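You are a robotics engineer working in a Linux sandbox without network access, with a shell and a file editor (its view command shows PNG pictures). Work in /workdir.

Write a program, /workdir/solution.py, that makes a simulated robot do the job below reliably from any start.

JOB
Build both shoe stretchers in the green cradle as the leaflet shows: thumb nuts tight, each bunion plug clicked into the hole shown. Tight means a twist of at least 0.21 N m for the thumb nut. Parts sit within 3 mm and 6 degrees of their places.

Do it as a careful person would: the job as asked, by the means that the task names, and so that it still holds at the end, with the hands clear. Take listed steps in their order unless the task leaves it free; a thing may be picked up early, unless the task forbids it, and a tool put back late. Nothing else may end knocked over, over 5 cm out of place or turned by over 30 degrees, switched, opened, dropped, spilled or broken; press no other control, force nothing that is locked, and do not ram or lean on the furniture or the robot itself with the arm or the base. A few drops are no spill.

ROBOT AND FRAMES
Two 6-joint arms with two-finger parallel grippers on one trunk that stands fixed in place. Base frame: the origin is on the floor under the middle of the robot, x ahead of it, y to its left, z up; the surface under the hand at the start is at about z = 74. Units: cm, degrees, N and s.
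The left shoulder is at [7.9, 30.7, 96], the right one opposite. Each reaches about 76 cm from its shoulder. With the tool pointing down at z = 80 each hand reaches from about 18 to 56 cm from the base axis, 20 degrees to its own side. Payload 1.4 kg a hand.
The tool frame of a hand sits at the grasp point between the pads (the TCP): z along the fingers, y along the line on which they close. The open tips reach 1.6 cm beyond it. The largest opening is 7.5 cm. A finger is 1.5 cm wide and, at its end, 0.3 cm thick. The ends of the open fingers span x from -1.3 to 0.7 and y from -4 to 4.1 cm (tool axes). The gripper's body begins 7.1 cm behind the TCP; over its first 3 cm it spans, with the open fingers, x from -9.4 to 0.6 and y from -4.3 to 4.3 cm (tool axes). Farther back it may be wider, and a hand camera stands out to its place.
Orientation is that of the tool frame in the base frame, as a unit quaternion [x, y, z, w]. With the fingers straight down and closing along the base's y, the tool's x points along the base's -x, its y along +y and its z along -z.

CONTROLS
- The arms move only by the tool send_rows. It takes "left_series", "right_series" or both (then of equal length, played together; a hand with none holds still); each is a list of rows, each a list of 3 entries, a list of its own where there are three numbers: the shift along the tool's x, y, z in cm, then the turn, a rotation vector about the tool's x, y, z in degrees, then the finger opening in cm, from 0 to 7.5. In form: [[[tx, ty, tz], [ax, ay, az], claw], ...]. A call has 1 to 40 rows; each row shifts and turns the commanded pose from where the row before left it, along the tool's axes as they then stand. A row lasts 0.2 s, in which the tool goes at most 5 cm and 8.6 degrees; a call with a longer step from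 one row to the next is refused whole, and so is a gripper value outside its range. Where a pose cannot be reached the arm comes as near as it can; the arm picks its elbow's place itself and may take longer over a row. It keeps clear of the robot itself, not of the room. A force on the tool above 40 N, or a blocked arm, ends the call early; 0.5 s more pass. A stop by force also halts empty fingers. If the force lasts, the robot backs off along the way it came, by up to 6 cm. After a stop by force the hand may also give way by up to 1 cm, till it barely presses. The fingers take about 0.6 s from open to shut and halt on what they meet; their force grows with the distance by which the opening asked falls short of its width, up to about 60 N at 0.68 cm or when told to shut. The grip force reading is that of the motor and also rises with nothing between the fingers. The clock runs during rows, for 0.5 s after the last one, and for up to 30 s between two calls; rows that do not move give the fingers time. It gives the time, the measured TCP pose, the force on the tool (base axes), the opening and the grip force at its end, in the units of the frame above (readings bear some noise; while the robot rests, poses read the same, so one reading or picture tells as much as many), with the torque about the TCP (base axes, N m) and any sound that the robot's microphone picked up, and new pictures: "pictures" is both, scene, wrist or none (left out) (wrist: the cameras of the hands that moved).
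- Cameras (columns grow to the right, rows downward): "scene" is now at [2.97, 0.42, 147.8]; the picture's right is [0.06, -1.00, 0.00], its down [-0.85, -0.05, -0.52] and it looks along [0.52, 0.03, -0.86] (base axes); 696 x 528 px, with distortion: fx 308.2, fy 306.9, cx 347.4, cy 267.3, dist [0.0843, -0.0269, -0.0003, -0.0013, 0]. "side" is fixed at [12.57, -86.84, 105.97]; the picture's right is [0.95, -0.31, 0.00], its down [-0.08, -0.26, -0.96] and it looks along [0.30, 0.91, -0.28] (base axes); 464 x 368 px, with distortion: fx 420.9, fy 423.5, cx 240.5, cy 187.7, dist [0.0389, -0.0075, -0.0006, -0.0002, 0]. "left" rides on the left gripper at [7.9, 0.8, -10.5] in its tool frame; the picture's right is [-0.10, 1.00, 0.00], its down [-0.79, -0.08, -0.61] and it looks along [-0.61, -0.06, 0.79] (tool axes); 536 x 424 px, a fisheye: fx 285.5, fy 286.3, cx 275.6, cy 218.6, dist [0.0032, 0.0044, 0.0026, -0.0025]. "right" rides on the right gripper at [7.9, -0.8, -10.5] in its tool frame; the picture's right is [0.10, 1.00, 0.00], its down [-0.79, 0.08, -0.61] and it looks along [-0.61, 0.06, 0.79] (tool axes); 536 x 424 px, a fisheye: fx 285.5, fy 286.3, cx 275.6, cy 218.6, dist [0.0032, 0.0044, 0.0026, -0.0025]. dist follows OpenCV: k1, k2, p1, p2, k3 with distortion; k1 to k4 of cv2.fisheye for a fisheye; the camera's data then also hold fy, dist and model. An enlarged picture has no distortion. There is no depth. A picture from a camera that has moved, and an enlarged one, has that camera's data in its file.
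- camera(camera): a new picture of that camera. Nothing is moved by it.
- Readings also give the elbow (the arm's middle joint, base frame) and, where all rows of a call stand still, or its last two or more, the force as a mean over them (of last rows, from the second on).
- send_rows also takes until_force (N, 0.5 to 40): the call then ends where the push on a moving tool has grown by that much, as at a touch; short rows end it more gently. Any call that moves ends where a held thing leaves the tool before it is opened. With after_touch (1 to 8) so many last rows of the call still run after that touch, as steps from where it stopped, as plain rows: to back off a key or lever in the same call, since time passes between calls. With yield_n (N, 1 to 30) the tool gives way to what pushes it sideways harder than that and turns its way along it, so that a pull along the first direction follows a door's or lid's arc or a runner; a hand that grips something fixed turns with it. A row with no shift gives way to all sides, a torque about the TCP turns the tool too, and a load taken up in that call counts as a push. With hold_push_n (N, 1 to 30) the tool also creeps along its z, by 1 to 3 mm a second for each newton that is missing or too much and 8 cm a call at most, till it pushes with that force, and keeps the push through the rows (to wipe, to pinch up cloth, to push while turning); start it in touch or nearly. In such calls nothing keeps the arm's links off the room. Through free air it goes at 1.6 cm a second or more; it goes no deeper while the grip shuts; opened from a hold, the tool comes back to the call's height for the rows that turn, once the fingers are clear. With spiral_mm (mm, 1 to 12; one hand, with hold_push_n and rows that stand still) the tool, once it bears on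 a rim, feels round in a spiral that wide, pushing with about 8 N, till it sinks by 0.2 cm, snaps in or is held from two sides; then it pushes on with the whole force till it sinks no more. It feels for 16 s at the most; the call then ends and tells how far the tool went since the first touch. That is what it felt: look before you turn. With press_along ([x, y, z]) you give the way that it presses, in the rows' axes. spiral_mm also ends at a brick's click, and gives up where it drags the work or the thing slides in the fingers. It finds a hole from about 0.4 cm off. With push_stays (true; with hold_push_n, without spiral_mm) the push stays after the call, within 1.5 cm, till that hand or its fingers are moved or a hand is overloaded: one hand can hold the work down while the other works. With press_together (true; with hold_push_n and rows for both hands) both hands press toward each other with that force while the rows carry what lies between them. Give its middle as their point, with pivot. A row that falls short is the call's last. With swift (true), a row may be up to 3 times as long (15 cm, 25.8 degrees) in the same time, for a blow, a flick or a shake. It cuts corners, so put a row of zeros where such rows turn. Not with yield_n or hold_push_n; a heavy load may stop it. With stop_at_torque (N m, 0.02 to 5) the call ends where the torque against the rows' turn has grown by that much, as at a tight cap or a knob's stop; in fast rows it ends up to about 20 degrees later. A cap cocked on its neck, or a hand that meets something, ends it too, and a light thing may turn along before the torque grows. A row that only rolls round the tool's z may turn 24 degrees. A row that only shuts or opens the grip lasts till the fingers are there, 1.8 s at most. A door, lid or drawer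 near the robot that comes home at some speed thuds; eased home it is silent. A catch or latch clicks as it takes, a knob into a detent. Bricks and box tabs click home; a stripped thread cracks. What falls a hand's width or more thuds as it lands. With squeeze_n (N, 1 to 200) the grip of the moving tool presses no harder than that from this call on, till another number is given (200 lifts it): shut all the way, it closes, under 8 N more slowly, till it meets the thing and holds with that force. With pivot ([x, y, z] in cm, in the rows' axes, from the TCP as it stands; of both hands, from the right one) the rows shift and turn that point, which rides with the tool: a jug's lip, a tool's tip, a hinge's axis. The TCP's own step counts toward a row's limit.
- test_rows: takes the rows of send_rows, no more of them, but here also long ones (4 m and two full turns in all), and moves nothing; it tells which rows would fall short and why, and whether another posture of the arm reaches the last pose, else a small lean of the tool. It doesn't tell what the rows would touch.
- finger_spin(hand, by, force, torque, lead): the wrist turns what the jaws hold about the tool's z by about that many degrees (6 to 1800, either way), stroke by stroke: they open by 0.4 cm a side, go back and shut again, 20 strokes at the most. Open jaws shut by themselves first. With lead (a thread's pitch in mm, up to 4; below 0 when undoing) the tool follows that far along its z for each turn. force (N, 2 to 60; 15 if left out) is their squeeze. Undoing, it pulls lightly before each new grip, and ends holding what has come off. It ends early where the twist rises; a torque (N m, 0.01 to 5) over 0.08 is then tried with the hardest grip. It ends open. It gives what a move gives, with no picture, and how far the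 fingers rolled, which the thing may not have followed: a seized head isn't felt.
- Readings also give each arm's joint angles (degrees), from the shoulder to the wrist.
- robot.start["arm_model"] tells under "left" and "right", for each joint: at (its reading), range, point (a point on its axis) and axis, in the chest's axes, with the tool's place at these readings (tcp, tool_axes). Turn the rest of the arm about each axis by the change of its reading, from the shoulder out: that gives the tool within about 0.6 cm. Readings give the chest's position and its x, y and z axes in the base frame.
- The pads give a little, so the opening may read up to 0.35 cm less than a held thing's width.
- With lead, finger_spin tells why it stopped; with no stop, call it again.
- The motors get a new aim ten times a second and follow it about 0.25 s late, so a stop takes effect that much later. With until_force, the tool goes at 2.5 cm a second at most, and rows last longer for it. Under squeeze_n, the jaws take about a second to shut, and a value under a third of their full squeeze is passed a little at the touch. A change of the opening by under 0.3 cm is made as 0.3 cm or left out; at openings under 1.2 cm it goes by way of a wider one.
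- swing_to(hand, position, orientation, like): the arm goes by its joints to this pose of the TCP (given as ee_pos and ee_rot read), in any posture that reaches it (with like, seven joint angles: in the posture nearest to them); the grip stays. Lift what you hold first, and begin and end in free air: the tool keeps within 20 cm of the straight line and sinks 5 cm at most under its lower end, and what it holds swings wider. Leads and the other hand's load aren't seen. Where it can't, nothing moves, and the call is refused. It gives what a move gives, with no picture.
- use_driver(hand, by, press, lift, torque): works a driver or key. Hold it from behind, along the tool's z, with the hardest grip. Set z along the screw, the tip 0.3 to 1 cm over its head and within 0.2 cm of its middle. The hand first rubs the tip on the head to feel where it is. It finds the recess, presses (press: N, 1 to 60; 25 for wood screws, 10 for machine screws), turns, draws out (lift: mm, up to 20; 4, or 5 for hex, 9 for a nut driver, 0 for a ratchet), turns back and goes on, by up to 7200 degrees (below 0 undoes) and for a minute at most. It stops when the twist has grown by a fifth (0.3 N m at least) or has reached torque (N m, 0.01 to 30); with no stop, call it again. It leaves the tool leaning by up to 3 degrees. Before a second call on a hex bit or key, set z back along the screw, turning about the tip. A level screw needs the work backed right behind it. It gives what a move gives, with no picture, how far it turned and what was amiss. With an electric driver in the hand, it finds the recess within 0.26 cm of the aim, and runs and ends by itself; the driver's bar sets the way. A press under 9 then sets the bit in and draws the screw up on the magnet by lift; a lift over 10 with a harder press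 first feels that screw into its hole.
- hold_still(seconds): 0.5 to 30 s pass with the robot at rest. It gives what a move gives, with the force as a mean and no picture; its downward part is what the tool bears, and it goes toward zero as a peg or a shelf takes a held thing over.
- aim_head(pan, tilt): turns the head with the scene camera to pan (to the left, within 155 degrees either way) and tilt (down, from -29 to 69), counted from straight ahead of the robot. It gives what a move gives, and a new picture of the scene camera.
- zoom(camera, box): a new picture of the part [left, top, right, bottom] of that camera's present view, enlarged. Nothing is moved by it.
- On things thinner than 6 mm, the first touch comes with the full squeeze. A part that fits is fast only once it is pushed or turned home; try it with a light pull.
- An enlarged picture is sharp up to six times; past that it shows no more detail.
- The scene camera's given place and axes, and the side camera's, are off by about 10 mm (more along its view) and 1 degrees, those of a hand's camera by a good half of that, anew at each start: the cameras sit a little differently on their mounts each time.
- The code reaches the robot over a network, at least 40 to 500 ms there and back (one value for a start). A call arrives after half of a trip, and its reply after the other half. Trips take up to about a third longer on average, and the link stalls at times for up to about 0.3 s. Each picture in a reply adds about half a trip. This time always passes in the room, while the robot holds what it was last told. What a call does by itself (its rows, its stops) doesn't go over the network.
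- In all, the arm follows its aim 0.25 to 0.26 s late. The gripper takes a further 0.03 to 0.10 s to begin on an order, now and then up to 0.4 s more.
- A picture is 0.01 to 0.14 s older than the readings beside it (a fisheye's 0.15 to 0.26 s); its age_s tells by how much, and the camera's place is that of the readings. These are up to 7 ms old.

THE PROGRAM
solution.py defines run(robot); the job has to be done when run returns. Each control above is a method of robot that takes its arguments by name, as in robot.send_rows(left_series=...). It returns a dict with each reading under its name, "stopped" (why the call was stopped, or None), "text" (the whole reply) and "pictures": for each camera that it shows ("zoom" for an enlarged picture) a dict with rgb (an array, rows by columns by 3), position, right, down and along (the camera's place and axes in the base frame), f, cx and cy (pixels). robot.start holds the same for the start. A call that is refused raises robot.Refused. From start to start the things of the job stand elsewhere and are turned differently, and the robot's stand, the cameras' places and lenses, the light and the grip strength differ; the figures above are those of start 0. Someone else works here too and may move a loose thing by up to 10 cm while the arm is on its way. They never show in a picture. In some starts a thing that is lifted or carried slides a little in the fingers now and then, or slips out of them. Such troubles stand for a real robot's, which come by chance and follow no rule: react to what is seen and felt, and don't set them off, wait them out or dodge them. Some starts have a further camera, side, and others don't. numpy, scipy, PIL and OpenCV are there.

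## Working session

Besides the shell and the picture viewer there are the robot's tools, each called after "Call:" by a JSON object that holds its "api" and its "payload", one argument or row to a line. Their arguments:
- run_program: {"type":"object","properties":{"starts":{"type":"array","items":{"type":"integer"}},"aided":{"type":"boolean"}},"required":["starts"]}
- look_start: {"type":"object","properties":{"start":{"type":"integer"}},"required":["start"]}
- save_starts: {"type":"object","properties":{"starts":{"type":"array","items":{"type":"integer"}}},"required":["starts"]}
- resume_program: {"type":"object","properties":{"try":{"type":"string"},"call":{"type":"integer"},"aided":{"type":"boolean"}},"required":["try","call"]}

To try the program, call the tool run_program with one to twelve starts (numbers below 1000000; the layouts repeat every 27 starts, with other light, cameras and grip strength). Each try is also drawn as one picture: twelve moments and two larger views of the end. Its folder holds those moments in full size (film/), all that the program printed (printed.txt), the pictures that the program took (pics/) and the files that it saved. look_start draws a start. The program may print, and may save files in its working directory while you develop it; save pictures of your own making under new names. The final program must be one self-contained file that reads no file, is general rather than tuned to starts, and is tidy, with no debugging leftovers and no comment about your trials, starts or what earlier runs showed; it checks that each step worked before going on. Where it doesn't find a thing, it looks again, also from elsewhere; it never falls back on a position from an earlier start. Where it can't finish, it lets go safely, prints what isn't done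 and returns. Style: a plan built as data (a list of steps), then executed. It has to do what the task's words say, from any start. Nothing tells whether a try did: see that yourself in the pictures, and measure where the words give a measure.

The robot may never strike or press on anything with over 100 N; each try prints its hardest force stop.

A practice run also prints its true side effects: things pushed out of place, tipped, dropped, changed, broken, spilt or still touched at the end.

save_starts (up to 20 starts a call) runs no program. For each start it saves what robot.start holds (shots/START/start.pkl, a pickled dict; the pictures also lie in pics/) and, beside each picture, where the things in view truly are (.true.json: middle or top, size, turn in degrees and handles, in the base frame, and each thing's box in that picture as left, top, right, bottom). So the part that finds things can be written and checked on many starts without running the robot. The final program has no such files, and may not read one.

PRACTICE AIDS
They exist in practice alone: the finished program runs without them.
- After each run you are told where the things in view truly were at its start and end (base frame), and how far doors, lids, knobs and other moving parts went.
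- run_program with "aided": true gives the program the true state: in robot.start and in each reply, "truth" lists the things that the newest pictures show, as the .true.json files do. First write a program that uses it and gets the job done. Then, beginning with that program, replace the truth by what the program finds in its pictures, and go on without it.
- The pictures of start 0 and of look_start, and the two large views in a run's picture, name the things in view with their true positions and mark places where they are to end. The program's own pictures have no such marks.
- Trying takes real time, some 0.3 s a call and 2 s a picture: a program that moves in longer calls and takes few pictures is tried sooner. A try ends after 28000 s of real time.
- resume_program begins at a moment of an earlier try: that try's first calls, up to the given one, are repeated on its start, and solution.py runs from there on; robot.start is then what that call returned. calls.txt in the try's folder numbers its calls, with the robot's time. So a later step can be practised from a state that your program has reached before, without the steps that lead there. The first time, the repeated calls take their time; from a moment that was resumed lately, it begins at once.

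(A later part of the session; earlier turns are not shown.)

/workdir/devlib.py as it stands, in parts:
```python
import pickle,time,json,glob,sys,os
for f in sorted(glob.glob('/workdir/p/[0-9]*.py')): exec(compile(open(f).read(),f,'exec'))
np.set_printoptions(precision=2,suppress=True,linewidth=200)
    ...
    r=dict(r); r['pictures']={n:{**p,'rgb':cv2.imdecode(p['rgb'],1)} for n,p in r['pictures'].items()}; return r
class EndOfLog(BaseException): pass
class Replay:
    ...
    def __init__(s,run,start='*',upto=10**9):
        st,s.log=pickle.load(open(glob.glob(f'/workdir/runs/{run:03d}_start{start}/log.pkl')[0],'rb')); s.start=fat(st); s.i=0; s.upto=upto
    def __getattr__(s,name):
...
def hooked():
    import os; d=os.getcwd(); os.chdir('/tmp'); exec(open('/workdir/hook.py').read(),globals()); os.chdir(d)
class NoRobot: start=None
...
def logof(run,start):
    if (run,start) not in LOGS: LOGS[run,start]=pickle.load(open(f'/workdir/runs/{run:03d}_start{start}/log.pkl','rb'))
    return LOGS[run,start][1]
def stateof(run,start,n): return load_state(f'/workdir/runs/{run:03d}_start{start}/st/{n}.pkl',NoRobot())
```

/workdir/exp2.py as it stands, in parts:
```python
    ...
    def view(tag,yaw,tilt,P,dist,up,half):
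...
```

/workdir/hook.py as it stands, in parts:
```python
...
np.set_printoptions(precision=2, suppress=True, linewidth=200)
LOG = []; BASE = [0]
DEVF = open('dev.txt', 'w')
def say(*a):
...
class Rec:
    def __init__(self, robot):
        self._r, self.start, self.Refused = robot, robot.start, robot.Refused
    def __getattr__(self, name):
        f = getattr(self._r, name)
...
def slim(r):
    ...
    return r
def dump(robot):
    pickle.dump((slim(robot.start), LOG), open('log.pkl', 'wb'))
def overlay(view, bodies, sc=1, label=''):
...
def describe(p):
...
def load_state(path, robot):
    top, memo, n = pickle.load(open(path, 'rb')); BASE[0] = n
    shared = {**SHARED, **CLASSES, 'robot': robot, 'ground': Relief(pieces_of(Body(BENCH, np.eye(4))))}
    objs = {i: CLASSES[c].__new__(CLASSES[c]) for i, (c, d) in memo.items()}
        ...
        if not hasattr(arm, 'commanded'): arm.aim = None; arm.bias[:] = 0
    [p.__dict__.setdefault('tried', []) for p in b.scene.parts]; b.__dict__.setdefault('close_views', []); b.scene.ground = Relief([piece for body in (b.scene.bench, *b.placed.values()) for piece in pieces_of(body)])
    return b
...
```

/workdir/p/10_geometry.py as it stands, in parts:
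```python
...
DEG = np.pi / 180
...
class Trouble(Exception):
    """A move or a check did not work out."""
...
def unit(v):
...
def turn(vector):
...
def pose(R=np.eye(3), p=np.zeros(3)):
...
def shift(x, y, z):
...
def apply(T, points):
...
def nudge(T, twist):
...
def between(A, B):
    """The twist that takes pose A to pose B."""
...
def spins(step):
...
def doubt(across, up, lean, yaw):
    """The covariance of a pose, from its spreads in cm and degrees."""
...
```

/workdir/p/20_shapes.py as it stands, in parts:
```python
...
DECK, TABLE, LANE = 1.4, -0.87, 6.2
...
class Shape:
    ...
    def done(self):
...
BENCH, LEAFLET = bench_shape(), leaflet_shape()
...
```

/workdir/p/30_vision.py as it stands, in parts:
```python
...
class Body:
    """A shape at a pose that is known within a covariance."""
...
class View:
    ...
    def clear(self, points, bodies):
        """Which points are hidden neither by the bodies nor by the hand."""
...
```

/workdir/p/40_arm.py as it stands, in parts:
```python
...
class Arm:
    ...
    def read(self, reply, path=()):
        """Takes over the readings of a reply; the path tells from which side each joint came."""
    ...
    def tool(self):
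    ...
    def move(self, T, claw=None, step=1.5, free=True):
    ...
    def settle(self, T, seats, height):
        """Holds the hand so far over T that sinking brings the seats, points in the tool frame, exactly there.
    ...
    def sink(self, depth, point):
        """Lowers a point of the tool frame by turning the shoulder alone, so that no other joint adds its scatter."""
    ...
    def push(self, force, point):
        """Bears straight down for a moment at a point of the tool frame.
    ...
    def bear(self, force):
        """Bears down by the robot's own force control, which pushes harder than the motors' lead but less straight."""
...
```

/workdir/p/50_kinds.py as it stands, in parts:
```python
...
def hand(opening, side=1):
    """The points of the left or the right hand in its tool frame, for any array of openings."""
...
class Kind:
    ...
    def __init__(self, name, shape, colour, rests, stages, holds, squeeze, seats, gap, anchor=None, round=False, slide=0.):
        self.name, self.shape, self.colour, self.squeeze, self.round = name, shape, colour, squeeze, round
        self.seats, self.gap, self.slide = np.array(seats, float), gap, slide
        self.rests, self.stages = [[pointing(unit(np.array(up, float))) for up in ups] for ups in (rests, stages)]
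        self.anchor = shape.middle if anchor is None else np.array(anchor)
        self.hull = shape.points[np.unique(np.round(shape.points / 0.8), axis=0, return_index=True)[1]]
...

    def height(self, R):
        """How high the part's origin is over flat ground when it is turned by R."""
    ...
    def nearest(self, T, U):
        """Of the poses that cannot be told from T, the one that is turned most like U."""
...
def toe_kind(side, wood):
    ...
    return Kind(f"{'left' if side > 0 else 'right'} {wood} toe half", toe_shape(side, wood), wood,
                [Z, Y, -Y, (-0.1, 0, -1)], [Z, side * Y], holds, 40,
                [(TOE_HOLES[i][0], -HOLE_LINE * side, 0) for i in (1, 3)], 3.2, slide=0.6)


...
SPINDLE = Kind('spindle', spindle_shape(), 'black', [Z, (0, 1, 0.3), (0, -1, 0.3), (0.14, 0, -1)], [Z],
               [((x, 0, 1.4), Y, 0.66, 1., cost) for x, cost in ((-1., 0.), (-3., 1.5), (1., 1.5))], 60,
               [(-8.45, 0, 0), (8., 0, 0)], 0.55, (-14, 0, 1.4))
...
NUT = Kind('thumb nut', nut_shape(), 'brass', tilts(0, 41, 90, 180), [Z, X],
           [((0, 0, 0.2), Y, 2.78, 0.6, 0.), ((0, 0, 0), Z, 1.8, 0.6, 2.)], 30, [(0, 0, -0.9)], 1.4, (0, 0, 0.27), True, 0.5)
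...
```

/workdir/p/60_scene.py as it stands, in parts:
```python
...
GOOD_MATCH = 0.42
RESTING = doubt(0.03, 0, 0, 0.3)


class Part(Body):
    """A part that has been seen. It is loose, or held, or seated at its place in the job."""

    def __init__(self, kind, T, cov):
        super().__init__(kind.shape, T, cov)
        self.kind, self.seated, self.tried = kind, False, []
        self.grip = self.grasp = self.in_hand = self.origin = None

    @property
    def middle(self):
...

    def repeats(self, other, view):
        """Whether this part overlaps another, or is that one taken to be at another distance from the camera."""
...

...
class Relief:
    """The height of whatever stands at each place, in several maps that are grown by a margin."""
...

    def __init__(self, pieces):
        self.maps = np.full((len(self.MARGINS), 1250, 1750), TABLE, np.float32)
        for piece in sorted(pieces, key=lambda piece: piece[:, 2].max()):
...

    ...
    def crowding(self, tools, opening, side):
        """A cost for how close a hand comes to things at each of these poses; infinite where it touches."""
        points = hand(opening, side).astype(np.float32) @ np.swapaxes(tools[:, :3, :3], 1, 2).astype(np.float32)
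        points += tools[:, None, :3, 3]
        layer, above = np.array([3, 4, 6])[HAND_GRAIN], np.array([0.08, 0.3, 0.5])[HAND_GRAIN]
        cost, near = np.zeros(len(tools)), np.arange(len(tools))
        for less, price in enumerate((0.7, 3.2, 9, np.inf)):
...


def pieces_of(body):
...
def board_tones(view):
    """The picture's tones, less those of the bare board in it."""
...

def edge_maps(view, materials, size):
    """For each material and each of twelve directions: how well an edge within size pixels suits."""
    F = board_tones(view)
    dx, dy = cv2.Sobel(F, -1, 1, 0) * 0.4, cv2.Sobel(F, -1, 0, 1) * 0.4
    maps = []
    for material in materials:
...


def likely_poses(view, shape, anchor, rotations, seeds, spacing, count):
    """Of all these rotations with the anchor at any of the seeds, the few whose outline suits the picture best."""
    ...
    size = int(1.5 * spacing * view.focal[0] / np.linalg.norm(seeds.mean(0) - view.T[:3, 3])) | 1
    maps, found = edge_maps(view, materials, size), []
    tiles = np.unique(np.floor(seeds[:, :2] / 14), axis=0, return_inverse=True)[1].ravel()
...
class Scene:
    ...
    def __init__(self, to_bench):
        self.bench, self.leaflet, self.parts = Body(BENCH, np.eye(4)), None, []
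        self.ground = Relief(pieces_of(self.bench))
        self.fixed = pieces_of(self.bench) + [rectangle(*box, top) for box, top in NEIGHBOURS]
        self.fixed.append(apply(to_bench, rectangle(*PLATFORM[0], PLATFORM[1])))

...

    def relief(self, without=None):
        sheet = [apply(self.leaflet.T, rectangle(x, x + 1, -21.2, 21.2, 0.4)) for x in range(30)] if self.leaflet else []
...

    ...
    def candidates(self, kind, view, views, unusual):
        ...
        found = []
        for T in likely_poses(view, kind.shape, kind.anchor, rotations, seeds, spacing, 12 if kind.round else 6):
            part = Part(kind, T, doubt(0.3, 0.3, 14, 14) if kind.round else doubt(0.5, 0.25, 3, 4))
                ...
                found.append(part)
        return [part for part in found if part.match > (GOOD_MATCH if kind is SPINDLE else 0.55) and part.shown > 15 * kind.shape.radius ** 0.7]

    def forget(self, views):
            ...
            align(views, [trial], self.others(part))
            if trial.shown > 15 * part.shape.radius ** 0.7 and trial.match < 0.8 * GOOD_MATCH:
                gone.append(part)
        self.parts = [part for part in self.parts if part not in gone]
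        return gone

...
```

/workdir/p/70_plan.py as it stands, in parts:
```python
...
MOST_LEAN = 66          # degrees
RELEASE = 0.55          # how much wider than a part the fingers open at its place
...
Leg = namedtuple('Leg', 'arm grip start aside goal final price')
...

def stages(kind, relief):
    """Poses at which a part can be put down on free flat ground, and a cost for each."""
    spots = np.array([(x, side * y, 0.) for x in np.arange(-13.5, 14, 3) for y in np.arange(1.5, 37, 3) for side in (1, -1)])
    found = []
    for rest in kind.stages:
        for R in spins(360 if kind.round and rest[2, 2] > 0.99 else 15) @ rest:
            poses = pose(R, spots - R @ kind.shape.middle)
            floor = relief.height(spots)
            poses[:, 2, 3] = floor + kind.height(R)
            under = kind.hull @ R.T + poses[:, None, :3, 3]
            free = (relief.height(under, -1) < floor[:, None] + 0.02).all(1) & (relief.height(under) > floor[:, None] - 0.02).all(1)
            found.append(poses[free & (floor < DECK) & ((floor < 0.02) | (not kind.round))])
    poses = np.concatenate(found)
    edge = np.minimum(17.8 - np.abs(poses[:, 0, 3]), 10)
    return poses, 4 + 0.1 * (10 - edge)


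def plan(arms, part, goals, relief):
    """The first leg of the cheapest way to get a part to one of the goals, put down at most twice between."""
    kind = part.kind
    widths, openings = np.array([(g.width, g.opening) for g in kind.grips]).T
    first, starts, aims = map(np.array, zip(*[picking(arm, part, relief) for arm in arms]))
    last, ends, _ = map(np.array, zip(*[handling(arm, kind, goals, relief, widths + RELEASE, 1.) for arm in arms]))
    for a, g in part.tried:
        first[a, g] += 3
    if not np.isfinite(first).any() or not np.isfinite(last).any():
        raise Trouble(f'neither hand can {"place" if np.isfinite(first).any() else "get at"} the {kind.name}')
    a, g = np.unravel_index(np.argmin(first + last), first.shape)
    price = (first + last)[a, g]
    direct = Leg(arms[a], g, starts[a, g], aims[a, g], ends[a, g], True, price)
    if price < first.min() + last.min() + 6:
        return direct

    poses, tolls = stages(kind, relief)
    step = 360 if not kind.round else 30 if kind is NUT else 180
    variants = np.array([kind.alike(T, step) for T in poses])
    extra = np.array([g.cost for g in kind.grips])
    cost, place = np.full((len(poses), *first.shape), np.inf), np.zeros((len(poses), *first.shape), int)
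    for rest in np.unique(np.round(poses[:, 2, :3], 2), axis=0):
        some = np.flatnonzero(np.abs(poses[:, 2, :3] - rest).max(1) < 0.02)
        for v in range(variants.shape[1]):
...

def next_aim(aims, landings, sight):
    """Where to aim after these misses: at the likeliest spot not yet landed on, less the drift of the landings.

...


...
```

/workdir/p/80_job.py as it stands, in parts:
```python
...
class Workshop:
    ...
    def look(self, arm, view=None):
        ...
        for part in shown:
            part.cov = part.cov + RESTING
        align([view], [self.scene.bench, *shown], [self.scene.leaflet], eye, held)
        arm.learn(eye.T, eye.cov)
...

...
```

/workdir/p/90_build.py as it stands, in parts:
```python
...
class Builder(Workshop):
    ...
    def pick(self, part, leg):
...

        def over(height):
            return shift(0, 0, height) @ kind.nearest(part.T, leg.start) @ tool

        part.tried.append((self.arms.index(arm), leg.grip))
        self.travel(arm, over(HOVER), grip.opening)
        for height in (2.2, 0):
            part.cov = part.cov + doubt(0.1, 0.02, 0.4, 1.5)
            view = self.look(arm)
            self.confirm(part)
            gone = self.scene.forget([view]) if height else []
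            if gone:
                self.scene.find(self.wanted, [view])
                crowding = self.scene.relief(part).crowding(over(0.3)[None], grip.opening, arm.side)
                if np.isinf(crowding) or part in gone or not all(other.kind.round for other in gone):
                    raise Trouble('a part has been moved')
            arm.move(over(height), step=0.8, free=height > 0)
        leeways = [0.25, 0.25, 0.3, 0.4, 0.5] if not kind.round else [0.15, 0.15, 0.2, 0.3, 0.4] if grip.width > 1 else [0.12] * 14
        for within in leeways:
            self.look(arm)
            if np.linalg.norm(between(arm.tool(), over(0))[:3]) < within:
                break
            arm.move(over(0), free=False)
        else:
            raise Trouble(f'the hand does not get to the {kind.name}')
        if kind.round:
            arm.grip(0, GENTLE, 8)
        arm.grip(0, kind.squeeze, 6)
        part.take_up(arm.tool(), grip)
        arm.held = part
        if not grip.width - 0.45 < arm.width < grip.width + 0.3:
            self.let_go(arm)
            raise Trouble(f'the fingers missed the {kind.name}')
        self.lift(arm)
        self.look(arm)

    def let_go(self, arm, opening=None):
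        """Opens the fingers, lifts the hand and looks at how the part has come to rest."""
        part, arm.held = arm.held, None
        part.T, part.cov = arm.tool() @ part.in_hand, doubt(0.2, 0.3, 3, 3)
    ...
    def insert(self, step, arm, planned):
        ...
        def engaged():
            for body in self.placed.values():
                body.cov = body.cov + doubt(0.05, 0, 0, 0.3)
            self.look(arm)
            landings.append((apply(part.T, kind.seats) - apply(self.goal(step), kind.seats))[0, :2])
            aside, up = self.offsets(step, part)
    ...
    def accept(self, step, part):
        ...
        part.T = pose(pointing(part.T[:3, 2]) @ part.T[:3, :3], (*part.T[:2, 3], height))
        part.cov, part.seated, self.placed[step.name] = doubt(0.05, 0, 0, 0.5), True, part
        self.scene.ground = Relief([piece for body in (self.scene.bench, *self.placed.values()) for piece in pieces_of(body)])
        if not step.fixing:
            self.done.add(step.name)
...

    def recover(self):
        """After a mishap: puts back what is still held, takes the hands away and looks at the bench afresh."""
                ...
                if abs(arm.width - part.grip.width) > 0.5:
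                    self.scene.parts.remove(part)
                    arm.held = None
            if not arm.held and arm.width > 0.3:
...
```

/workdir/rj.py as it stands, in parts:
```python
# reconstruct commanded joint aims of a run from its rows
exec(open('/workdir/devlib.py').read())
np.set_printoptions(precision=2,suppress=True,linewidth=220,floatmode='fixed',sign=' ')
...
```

```bash
cd /workdir && cat > ed1.py <<'EOF'
from sub import sub
# --- seated parts stay near their places
sub('p/60_scene.py','''RESTING = doubt(0.03, 0, 0, 0.3)
''','''RESTING, SEATED = doubt(0.03, 0, 0, 0.3), doubt(0.08, 0, 0, 0.8)     # how far a part may creep, and sit from its place
''')
sub('p/60_scene.py','''    """A part that has been seen. It is loose, or held, or seated at its place in the job."""''','''    """A part that has been seen. It is loose, or held, or seated at its home, which is its place in the job."""''')
sub('p/60_scene.py','''        self.kind, self.seated, self.tried = kind, False, []
        self.grip = self.grasp = self.in_hand = self.origin = None
''','''        self.kind, self.tried = kind, []
        self.home = self.grip = self.grasp = self.in_hand = self.origin = None

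    @property
    def seated(self):
        return self.home is not None
''')
sub('p/60_scene.py','''    def repeats(self, other, view):''','''    def fade(self, keep=0.75):
        """Lets earlier pictures count for less before a new one is taken in. A seated part is drawn to its home."""
        if self.seated:
            back = between(self.T, self.kind.nearest(self.home, self.T)) * (1, 1, 0, 0, 0, 1)
            self.T, self.cov = nudge(self.T, (1 - keep) * back), keep ** 2 * self.cov + (1 - keep ** 2) * SEATED
        else:
            self.cov = self.cov + RESTING

    def repeats(self, other, view):''')
sub('p/80_job.py','''            part.cov = part.cov + RESTING
''','''            part.fade()
''')
sub('p/90_build.py','''            for body in self.placed.values():
                body.cov = body.cov + doubt(0.05, 0, 0, 0.3)
            self.look(arm)
            landings''','''            self.look(arm)
            landings''')
sub('p/90_build.py','''        part.cov, part.seated, self.placed[step.name] = doubt(0.05, 0, 0, 0.5), True, part
        self.scene.ground = Relief([piece for body in (self.scene.bench, *self.placed.values()) for piece in pieces_of(body)])
''','''        part.home = self.placed[step.base].home @ step.place if step.base else step.place
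        part.cov, self.placed[step.name] = SEATED, part
        self.scene.level()
''')
# --- lighter height maps
sub('p/60_scene.py','''    def __init__(self, pieces):
        self.maps = np.full((len(self.MARGINS), 1250, 1750), TABLE, np.float32)''','''    def __init__(self, pieces, layers=len(MARGINS)):
        self.maps = np.full((layers, 1250, 1750), TABLE, np.float32)''')
sub('p/60_scene.py','''        """A cost for how close a hand comes to things at each of these poses; infinite where it touches."""
''','''        """A cost for how close a hand comes to things at each of these poses; infinite where it touches."""
        if len(tools) > 1500:
            halves = [np.array_split(np.broadcast_to(a, (len(tools), *np.shape(a)[1:])), 2) for a in (tools, opening, side)]
            return np.concatenate([self.crowding(*half) for half in zip(*halves)])
''')
sub('p/60_scene.py','''        self.bench, self.leaflet, self.parts = Body(BENCH, np.eye(4)), None, []
        self.ground = Relief(pieces_of(self.bench))
''','''        self.bench, self.leaflet, self.parts, self.mistakes = Body(BENCH, np.eye(4)), None, [], []
        self.level()
''')
sub('p/60_scene.py','''    def relief(self, without=None):''','''    def level(self):
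        """Works out the ground that loose parts can lie on: the bench and what is seated on it."""
        firm = [self.bench, *[part for part in self.parts if part.seated]]
        self.ground = Relief([piece for body in firm for piece in pieces_of(body)], 1)

    def relief(self, without=None):''')
# --- edges of known parts are spoken for
sub('p/60_scene.py','''def edge_maps(view, materials, size):
    """For each material and each of twelve directions: how well an edge within size pixels suits."""
    F = board_tones(view)
    dx, dy = cv2.Sobel(F, -1, 1, 0) * 0.4, cv2.Sobel(F, -1, 0, 1) * 0.4
''','''def edge_maps(view, materials, size, known):
    """For each material and each of twelve directions: how well an edge within size pixels suits.

    The edges of the known parts do not count.
    """
    F = board_tones(view)
    gain = np.full(F.shape, 0.4, np.float32)
    for line in map(view.outline, known):
        u, v = np.round(line.pixels[view.clear(line.points, known)]).astype(int).T
        gain[v, u] = 0
    gain = cv2.erode(gain, np.ones((5, 5)))
    dx, dy = cv2.Sobel(F, -1, 1, 0) * gain, cv2.Sobel(F, -1, 0, 1) * gain
''')
sub('p/60_scene.py','''def likely_poses(view, shape, anchor, rotations, seeds, spacing, count):''','''def likely_poses(view, shape, anchor, rotations, seeds, spacing, count, known=()):''')
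sub('p/60_scene.py','''edge_maps(view, materials, size), []''','''edge_maps(view, materials, size, known), []''')
sub('p/60_scene.py','''        for T in likely_poses(view, kind.shape, kind.anchor, rotations, seeds, spacing, 12 if kind.round else 6):''','''        for T in likely_poses(view, kind.shape, kind.anchor, rotations, seeds, spacing, 12 if kind.round else 6, self.parts):''')
sub('p/60_scene.py','''        return [part for part in found if part.match > (GOOD_MATCH if kind is SPINDLE else 0.55) and part.shown > 15 * kind.shape.radius ** 0.7]
''','''        return [part for part in found if part.shown > kind.least_shown and part.match > self.match_needed(part)]

    def match_needed(self, part):
        """The match it takes to believe in a new part; more where one like it has turned out not to be."""
        alike = [other for other in self.mistakes if other.kind is part.kind and np.linalg.norm(other.anchor - part.anchor) < 1]
        return (GOOD_MATCH if part.kind is SPINDLE else 0.55) + 0.07 * len(alike)

    def strike_out(self, part):
        self.parts.remove(part)
        self.mistakes.append(part)
''')
sub('p/60_scene.py','''            if trial.shown > 15 * part.shape.radius ** 0.7 and trial.match < 0.8 * GOOD_MATCH:
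                gone.append(part)
        self.parts = [part for part in self.parts if part not in gone]
        return gone''','''            if trial.shown > part.kind.least_shown and trial.match < 0.8 * GOOD_MATCH:
                gone.append(part)
                self.strike_out(part)
        return gone''')
sub('p/80_job.py','''            self.scene.parts.remove(part)
            raise Trouble(f'the {part.kind.name} is not where it was')''','''            self.scene.strike_out(part)
            raise Trouble(f'the {part.kind.name} is not where it was')''')
sub('p/50_kinds.py','''        self.seats, self.gap, self.slide = np.array(seats, float), gap, slide
''','''        self.seats, self.gap, self.slide = np.array(seats, float), gap, slide
        self.least_shown = 15 * shape.radius ** 0.7     # so many points of the outline it takes to judge a match
''')
# --- a toe half can be stood on its end to be turned upright
sub('p/50_kinds.py','''[Z, Y, -Y, (-0.1, 0, -1)], [Z, side * Y], holds, 40,''','''[Z, Y, -Y, (-0.1, 0, -1), X], [Z, X], holds, 40,''')
# --- stages
s=open('p/70_plan.py').read()
a=s.index('def stages('); b=s.index('def next_aim(')
s=s[:a]+'''def stages(kind, relief):
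    """Poses at which a part can be put down on free level ground, and a cost for each.

    The spindle is long, so it may stand with one foot on the cradle and the other on the board.
    """
    spots = np.array([(x, side * y, 0.) for x in np.arange(-13.5, 14, 3) for y in np.arange(1.5, 37, 3) for side in (1, -1)])
    feet = kind.seats if kind is SPINDLE else kind.shape.middle[None]
    foot, found = np.linalg.norm(kind.hull[:, None] - feet, axis=2).argmin(1), []
    for rest in kind.stages:
        sole = kind.hull @ rest[2] + kind.height(rest) < 0.1
        for R in spins(360 if kind.round and rest[2, 2] > 0.99 else 15) @ rest:
            origins = spots - R @ kind.shape.middle
            floors, under = relief.height(origins[:, None] + feet @ R.T), origins[:, None] + kind.hull @ R.T
            free = (relief.height(under, -1) < floors[:, foot] + 0.02).all(1) & (floors < (0.02 if kind.round else DECK)).all(1)
            free &= (relief.height(under) > floors[:, foot] - 0.02)[:, sole].all(1) & (floors > -0.02).all(1)
            slope = (floors[:, :1] - floors[:, -1:]) / (np.ptp(feet[:, 0]) + 1e-6)
            origins[:, 2] = floors.mean(1) + kind.height(R) + 3.5 * np.abs(slope[:, 0])
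            found.append(pose(R @ turn(slope * Y), origins)[free])
    poses = np.concatenate(found)
    edge = np.minimum(17.8 - np.abs(poses[:, 0, 3]), 10)
    return poses, (4 + 0.1 * (10 - edge)).astype(np.float32)


def stage_costs(arms, kind, variants):
    """The grips that can serve at stages, and for each stage, arm and such grip the least strain and the variant to use."""
    poses, groups = variants[:, 0], []
    for rest in np.unique(np.round(poses[:, 2, :3], 2), axis=0):
        some = np.flatnonzero(np.abs(poses[:, 2, :3] - rest).max(1) < 0.02)
        floor = poses[some[0], 2, 3] - kind.height(poses[some[0], :3, :3])
        for v, T in enumerate(variants[some[0]]):
            tools = T @ kind.tools
            lowest = (hand(3) @ tools[:, 2, :3].T + tools[:, 2, 3]).min(0)
            usable = (np.abs(tools[:, 2, 1]) < 0.2) & (-tools[:, 2, 2] > np.cos(MOST_LEAN * DEG)) & (lowest > floor + 0.08)
            groups.append((some, v, np.flatnonzero(usable)))
    grips = np.unique([g for _, _, usable in groups for g in usable]).astype(int)
    cost = np.full((len(poses), len(arms), len(grips)), np.inf, np.float32)
    place = np.zeros(cost.shape, np.int8)
    for some, v, usable in groups:
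        extra = [kind.grips[g].cost for g in usable]
        for a, arm in enumerate(arms):
            near = some[poses[some, 1, 3] * arm.side > -24]
            for few in np.array_split(near, len(near) // 200 + 1):
                cells = np.ix_(few, [a], np.searchsorted(grips, usable))
                new = (strain(arm, variants[few, v][:, None] @ kind.tools[usable]) + extra)[:, None]
                place[cells], cost[cells] = np.where(new < cost[cells], v, place[cells]), np.minimum(new, cost[cells])
    return grips, cost, place


def plan(arms, part, goals, relief):
    """The first leg of the cheapest way to get a part to one of the goals, put down at most twice between."""
    kind = part.kind
    widths, openings = np.array([(g.width, g.opening) for g in kind.grips]).T
    first, starts, aims = map(np.array, zip(*[picking(arm, part, relief) for arm in arms]))
    last, ends, _ = map(np.array, zip(*[handling(arm, kind, goals, relief, widths + RELEASE, 1.) for arm in arms]))
    for a, g in part.tried:
        first[a, g] += 3
    if not np.isfinite(first).any() or not np.isfinite(last).any():
        raise Trouble(f'neither hand can {"place" if np.isfinite(first).any() else "get at"} the {kind.name}')
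    a, g = np.unravel_index(np.argmin(first + last), first.shape)
    direct = Leg(arms[a], g, starts[a, g], aims[a, g], ends[a, g], True, (first + last)[a, g])
    if direct.price < first.min() + last.min() + 6:
        return direct

    poses, tolls = stages(kind, relief)
    if len(poses):
        variants = np.array([kind.alike(T, 30 if kind is NUT else 180) for T in poses])
        grips, cost, place = stage_costs(arms, kind, variants)
        first, last, checked = np.float32(first[:, grips]), np.float32(last[:, grips]), np.zeros(len(poses), bool)
    while len(poses):
        arrive, leave = (cost + first).min((1, 2)) + tolls, (cost + last).min((1, 2))
        via = (cost + (cost + (leave + tolls)[:, None, None]).min(0)).min((1, 2))
        back = (cost + (cost + arrive[:, None, None]).min(0)).min((1, 2)) + tolls + leave
        total = arrive + np.minimum(leave, via)
        best = np.argmin(total)
        if total[best] >= direct.price:
            break
        needed = [best] + [np.argmin(back)] * int(via[best] < leave[best])
        if checked[needed].all():
            a, k = np.unravel_index(np.argmin(cost[best] + first), first.shape)
            g = grips[k]
            return Leg(arms[a], g, starts[a, g], aims[a, g], variants[best, place[best, a, k]], False, total[best])
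        order = np.argsort(np.minimum(total, back))
        for s in {*needed, *order[~checked[order]][:25]} - {*np.flatnonzero(checked)}:
            a, k = np.nonzero(np.isfinite(cost[s]))
            tools = variants[s, place[s, a, k]] @ kind.tools[grips[k]]
            cost[s, a, k] += relief.crowding(tools, openings[grips[k]], 1 - 2 * a)
            checked[s] = True
    if np.isinf(direct.price):
        raise Trouble(f'found no way to bring the {kind.name} to its place')
    return direct


'''+s[b:]
open('p/70_plan.py','w').write(s)
# --- press
s=open('p/90_build.py').read()
a=s.index('        def over(height):\n            return pose(R[k]'); b=s.index('    def recover(')
s=s[:a]+'''        def over(height):
            return pose(R[k], apply(plug.T, (1.45 + height) * Z) + aim - R[k] @ tip)

        def slide():
            return apply(arm.tool(), tip) - apply(over(0), tip)

        def pressing():
            return arm.snaps == snaps and np.linalg.norm(slide()) < 0.5

        def look_at_plug():
            self.look(arm)
            if plug.shown and plug.match < 0.8 * GOOD_MATCH:
                del self.placed[step.name]
                self.scene.parts.remove(plug)
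                self.scene.level()
                raise Trouble(f'the {step.kind.name} is not in its hole')

        aim = -0.15 * unit((plug.T[:3, 3] - arm.chain.points[0]) * (1, 1, 0))     # a push tends to creep away from the shoulder
        self.travel(arm, over(2.5), 0)
        for _ in range(4):
            look_at_plug()
            arm.move(over(0.7), step=0.5)
            self.look(arm)
            arm.settle(over(0), tip[None], 0.45)
            arm.sink(slide()[2] + 0.5, tip)
            for force in PUSHES:
                if pressing() and arm.push(force, tip):
                    break
            if pressing():
                arm.bear(PUSHES[-1])
            aim = aim - 0.22 * unit(slide() * (1, 1, 0))
            self.lift(arm, 3)
            if arm.snaps > snaps:
                return self.done.add(step.name)
        look_at_plug()
        raise Trouble(f'the {step.kind.name} has not snapped in')

'''+s[b:]
open('p/90_build.py','w').write(s)
EOF
PYTHONPATH=. python3 ed1.py && python3 - <<'EOF'
import sys; sys.path.insert(0,'/workdir')
from sub import sub
sub('/workdir/hook.py','''LOG = []; BASE = [0]''','''class Disk:
    def __init__(self): self.n, self.f = 0, None
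    def __len__(self): return self.n
    def append(self, x, count=1):
        self.f = self.f or open('log.pkl', 'wb'); pickle.dump(x, self.f); self.f.flush(); self.n += count
LOG = Disk(); BASE = [0]''')
sub('/workdir/hook.py','''        self._r, self.start, self.Refused = robot, robot.start, robot.Refused
''','''        self._r, self.start, self.Refused = robot, robot.start, robot.Refused; LOG.append(slim(robot.start), 0)
''')
sub('/workdir/hook.py','''def dump(robot):
    pickle.dump((slim(robot.start), LOG), open('log.pkl', 'wb'))''','''def dump(robot):
    import resource; say('PEAK MB', resource.getrusage(0).ru_maxrss // 1000, 'CPU', round(time.process_time()))''')
sub('/workdir/hook.py',''''ground': Relief(pieces_of(Body(BENCH, np.eye(4))))}''',''''ground': None}''')
sub('/workdir/hook.py','''b.scene.ground = Relief([piece for body in (b.scene.bench, *b.placed.values()) for piece in pieces_of(body)])''','''b.scene.__dict__.setdefault('mistakes', [])
    for p in b.scene.parts: p.__dict__.setdefault('home', None); p.__dict__.pop('seated', None)
    for s in leaflet_steps():
        if s.name in b.placed: b.placed[s.name].home = b.placed[s.base].home @ s.place if s.base else s.place
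    b.scene.level()''')
sub('/workdir/devlib.py','''st,s.log=pickle.load(open(glob.glob(f'/workdir/runs/{run:03d}_start{start}/log.pkl')[0],'rb'))''','''st,s.log=readlog(glob.glob(f'/workdir/runs/{run:03d}_start{start}/log.pkl')[0])''')
sub('/workdir/devlib.py','''pickle.load(open(f'/workdir/runs/{run:03d}_start{start}/log.pkl','rb'))''','''readlog(f'/workdir/runs/{run:03d}_start{start}/log.pkl')''')
sub('/workdir/devlib.py','''class EndOfLog''','''def readlog(path):
    f=open(path,'rb'); first=pickle.load(f)
    if isinstance(first,tuple): return first
    L=[]
    while True:
        try: L.append(pickle.load(f))
        except EOFError: return first,L
class EndOfLog''')
EOF
python3 w4.py; python3 w3.py; cat > w6.py <<'EOF'
exec(open('devlib.py').read()); hooked()
def show(leg,part):
    g=part.kind.grips[leg.grip]; lean=lambda T: round(np.arccos(np.clip(-(T@g.tool)[2,2],-1,1))/DEG)
    q=Part(part.kind,leg.goal,None); print(leg.arm.name,'final' if leg.final else 'STAGE',describe(q),'price',round(float(leg.price),1),'lean',lean(leg.start),lean(leg.goal),'mid',g.middle)
def chain(b,step,part):
    for _ in range(4):
        t=time.time(); goals=step.kind.alike(shift(0,0,step.kind.slide)@b.goal(step))
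        leg=plan(b.arms,part,goals,b.scene.relief(part)); print('  %.1fs'%(time.time()-t),end=' '); show(leg,part)
        if leg.final: break
        part.T=leg.goal; part.tried=[]
if __name__=='__main__':
    S={s.name:s for s in leaflet_steps()}
    b=stateof(43,10,82); step=S['cedar spindle']; part=b.choose(step); print(describe(part)); chain(b,step,part)
    b=stateof(43,14,209); step=S['right beech toe half']; part=b.choose(step); print(describe(part)); T=part.T; chain(b,step,part)
    for rest in step.kind.rests[1:4]:
        for yaw in (0,70,140,210,280):
            R=turn(yaw*DEG*Z)@rest; part.T=pose(R,np.array([4,22,0])-R@part.shape.middle); part.T[2,3]=step.kind.height(R); part.tried=[]; print(describe(part))
            try: chain(b,step,part)
            except Trouble as e: print('   ',e)
EOF
python3 w6.py
```

```text
bare 10 MB peak; 11 now
loaded 100 MB peak; 101 now
state 225 MB peak; 225 now
{'spindle': 537, 'left beech toe half': 1083, 'right beech toe half': 1083, 'left cedar toe half': 1083, 'right cedar toe half': 1083, 'beech heel block': 864, 'cedar heel block': 864, 'thumb nut': 864, 'small bunion plug': 1241, 'large bunion plug': 1218} 330
[(395, 'send_rows'), (396, 'send_rows'), (397, 'swing_to'), (398, 'send_rows'), (399, 'send_rows'), (400, 'swing_to'), (401, 'send_rows'), (402, 'zoom'), (403, 'zoom'), (404, 'swing_to')]Traceback (most recent call last):
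  File "<stdin>", line 3, in <module>
  File "/workdir/sub.py", line 2, in sub
    f='/workdir/'+f; s=open(f).read(); assert s.count(a)>=1,(f,a); assert n!=1 or s.count(a)==1,(f,a,s.count(a)); open(f,'w').write(s.replace(a,b))
                       ~~~~^^^
FileNotFoundError: [Errno 2] No such file or directory: '/workdir//workdir/hook.py'
Traceback (most recent call last):
  File "/workdir/w4.py", line 8, in <module>
    part=[p for p in b.scene.parts if p.kind is SMALL_PLUG and not p.seated][0]
                                                                   ^^^^^^^^
  File "/workdir/p/60_scene.py", line 22, in seated
    return self.home is not None
           ^^^^^^^^^
AttributeError: 'Part' object has no attribute 'home'
Traceback (most recent call last):
  File "/workdir/w3.py", line 10, in <module>
    for p in sc.candidates(kind,v,views,False): print(describe(p))
             ~~~~~~~~~~~~~^^^^^^^^^^^^^^^^^^^^
  File "/workdir/p/60_scene.py", line 317, in candidates
    return [part for part in found if part.shown > kind.least_shown and part.match > self.match_needed(part)]
                                                                                     ~~~~~~~~~~~~~~~~~^^^^^^
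  File "/workdir/p/60_scene.py", line 321, in match_needed
    alike = [other for other in self.mistakes if other.kind is part.kind and np.linalg.norm(other.anchor - part.anchor) < 1]
                                ^^^^^^^^^^^^^
AttributeError: 'Scene' object has no attribute 'mistakes'
Traceback (most recent call last):
  File "/workdir/w6.py", line 13, in <module>
    b=stateof(43,10,82); step=S['cedar spindle']; part=b.choose(step); print(describe(part)); chain(b,step,part)
                                                       ~~~~~~~~^^^^^^
  File "/workdir/p/90_build.py", line 37, in choose
    if not loose():
           ~~~~~^^
  File "/workdir/p/90_build.py", line 28, in loose
    return [part for part in self.scene.parts if part.kind is step.kind and not part.seated]
                                                                                ^^^^^^^^^^^
  File "/workdir/p/60_scene.py", line 22, in seated
    return self.home is not None
           ^^^^^^^^^
AttributeError: 'Part' object has no attribute 'home'
```

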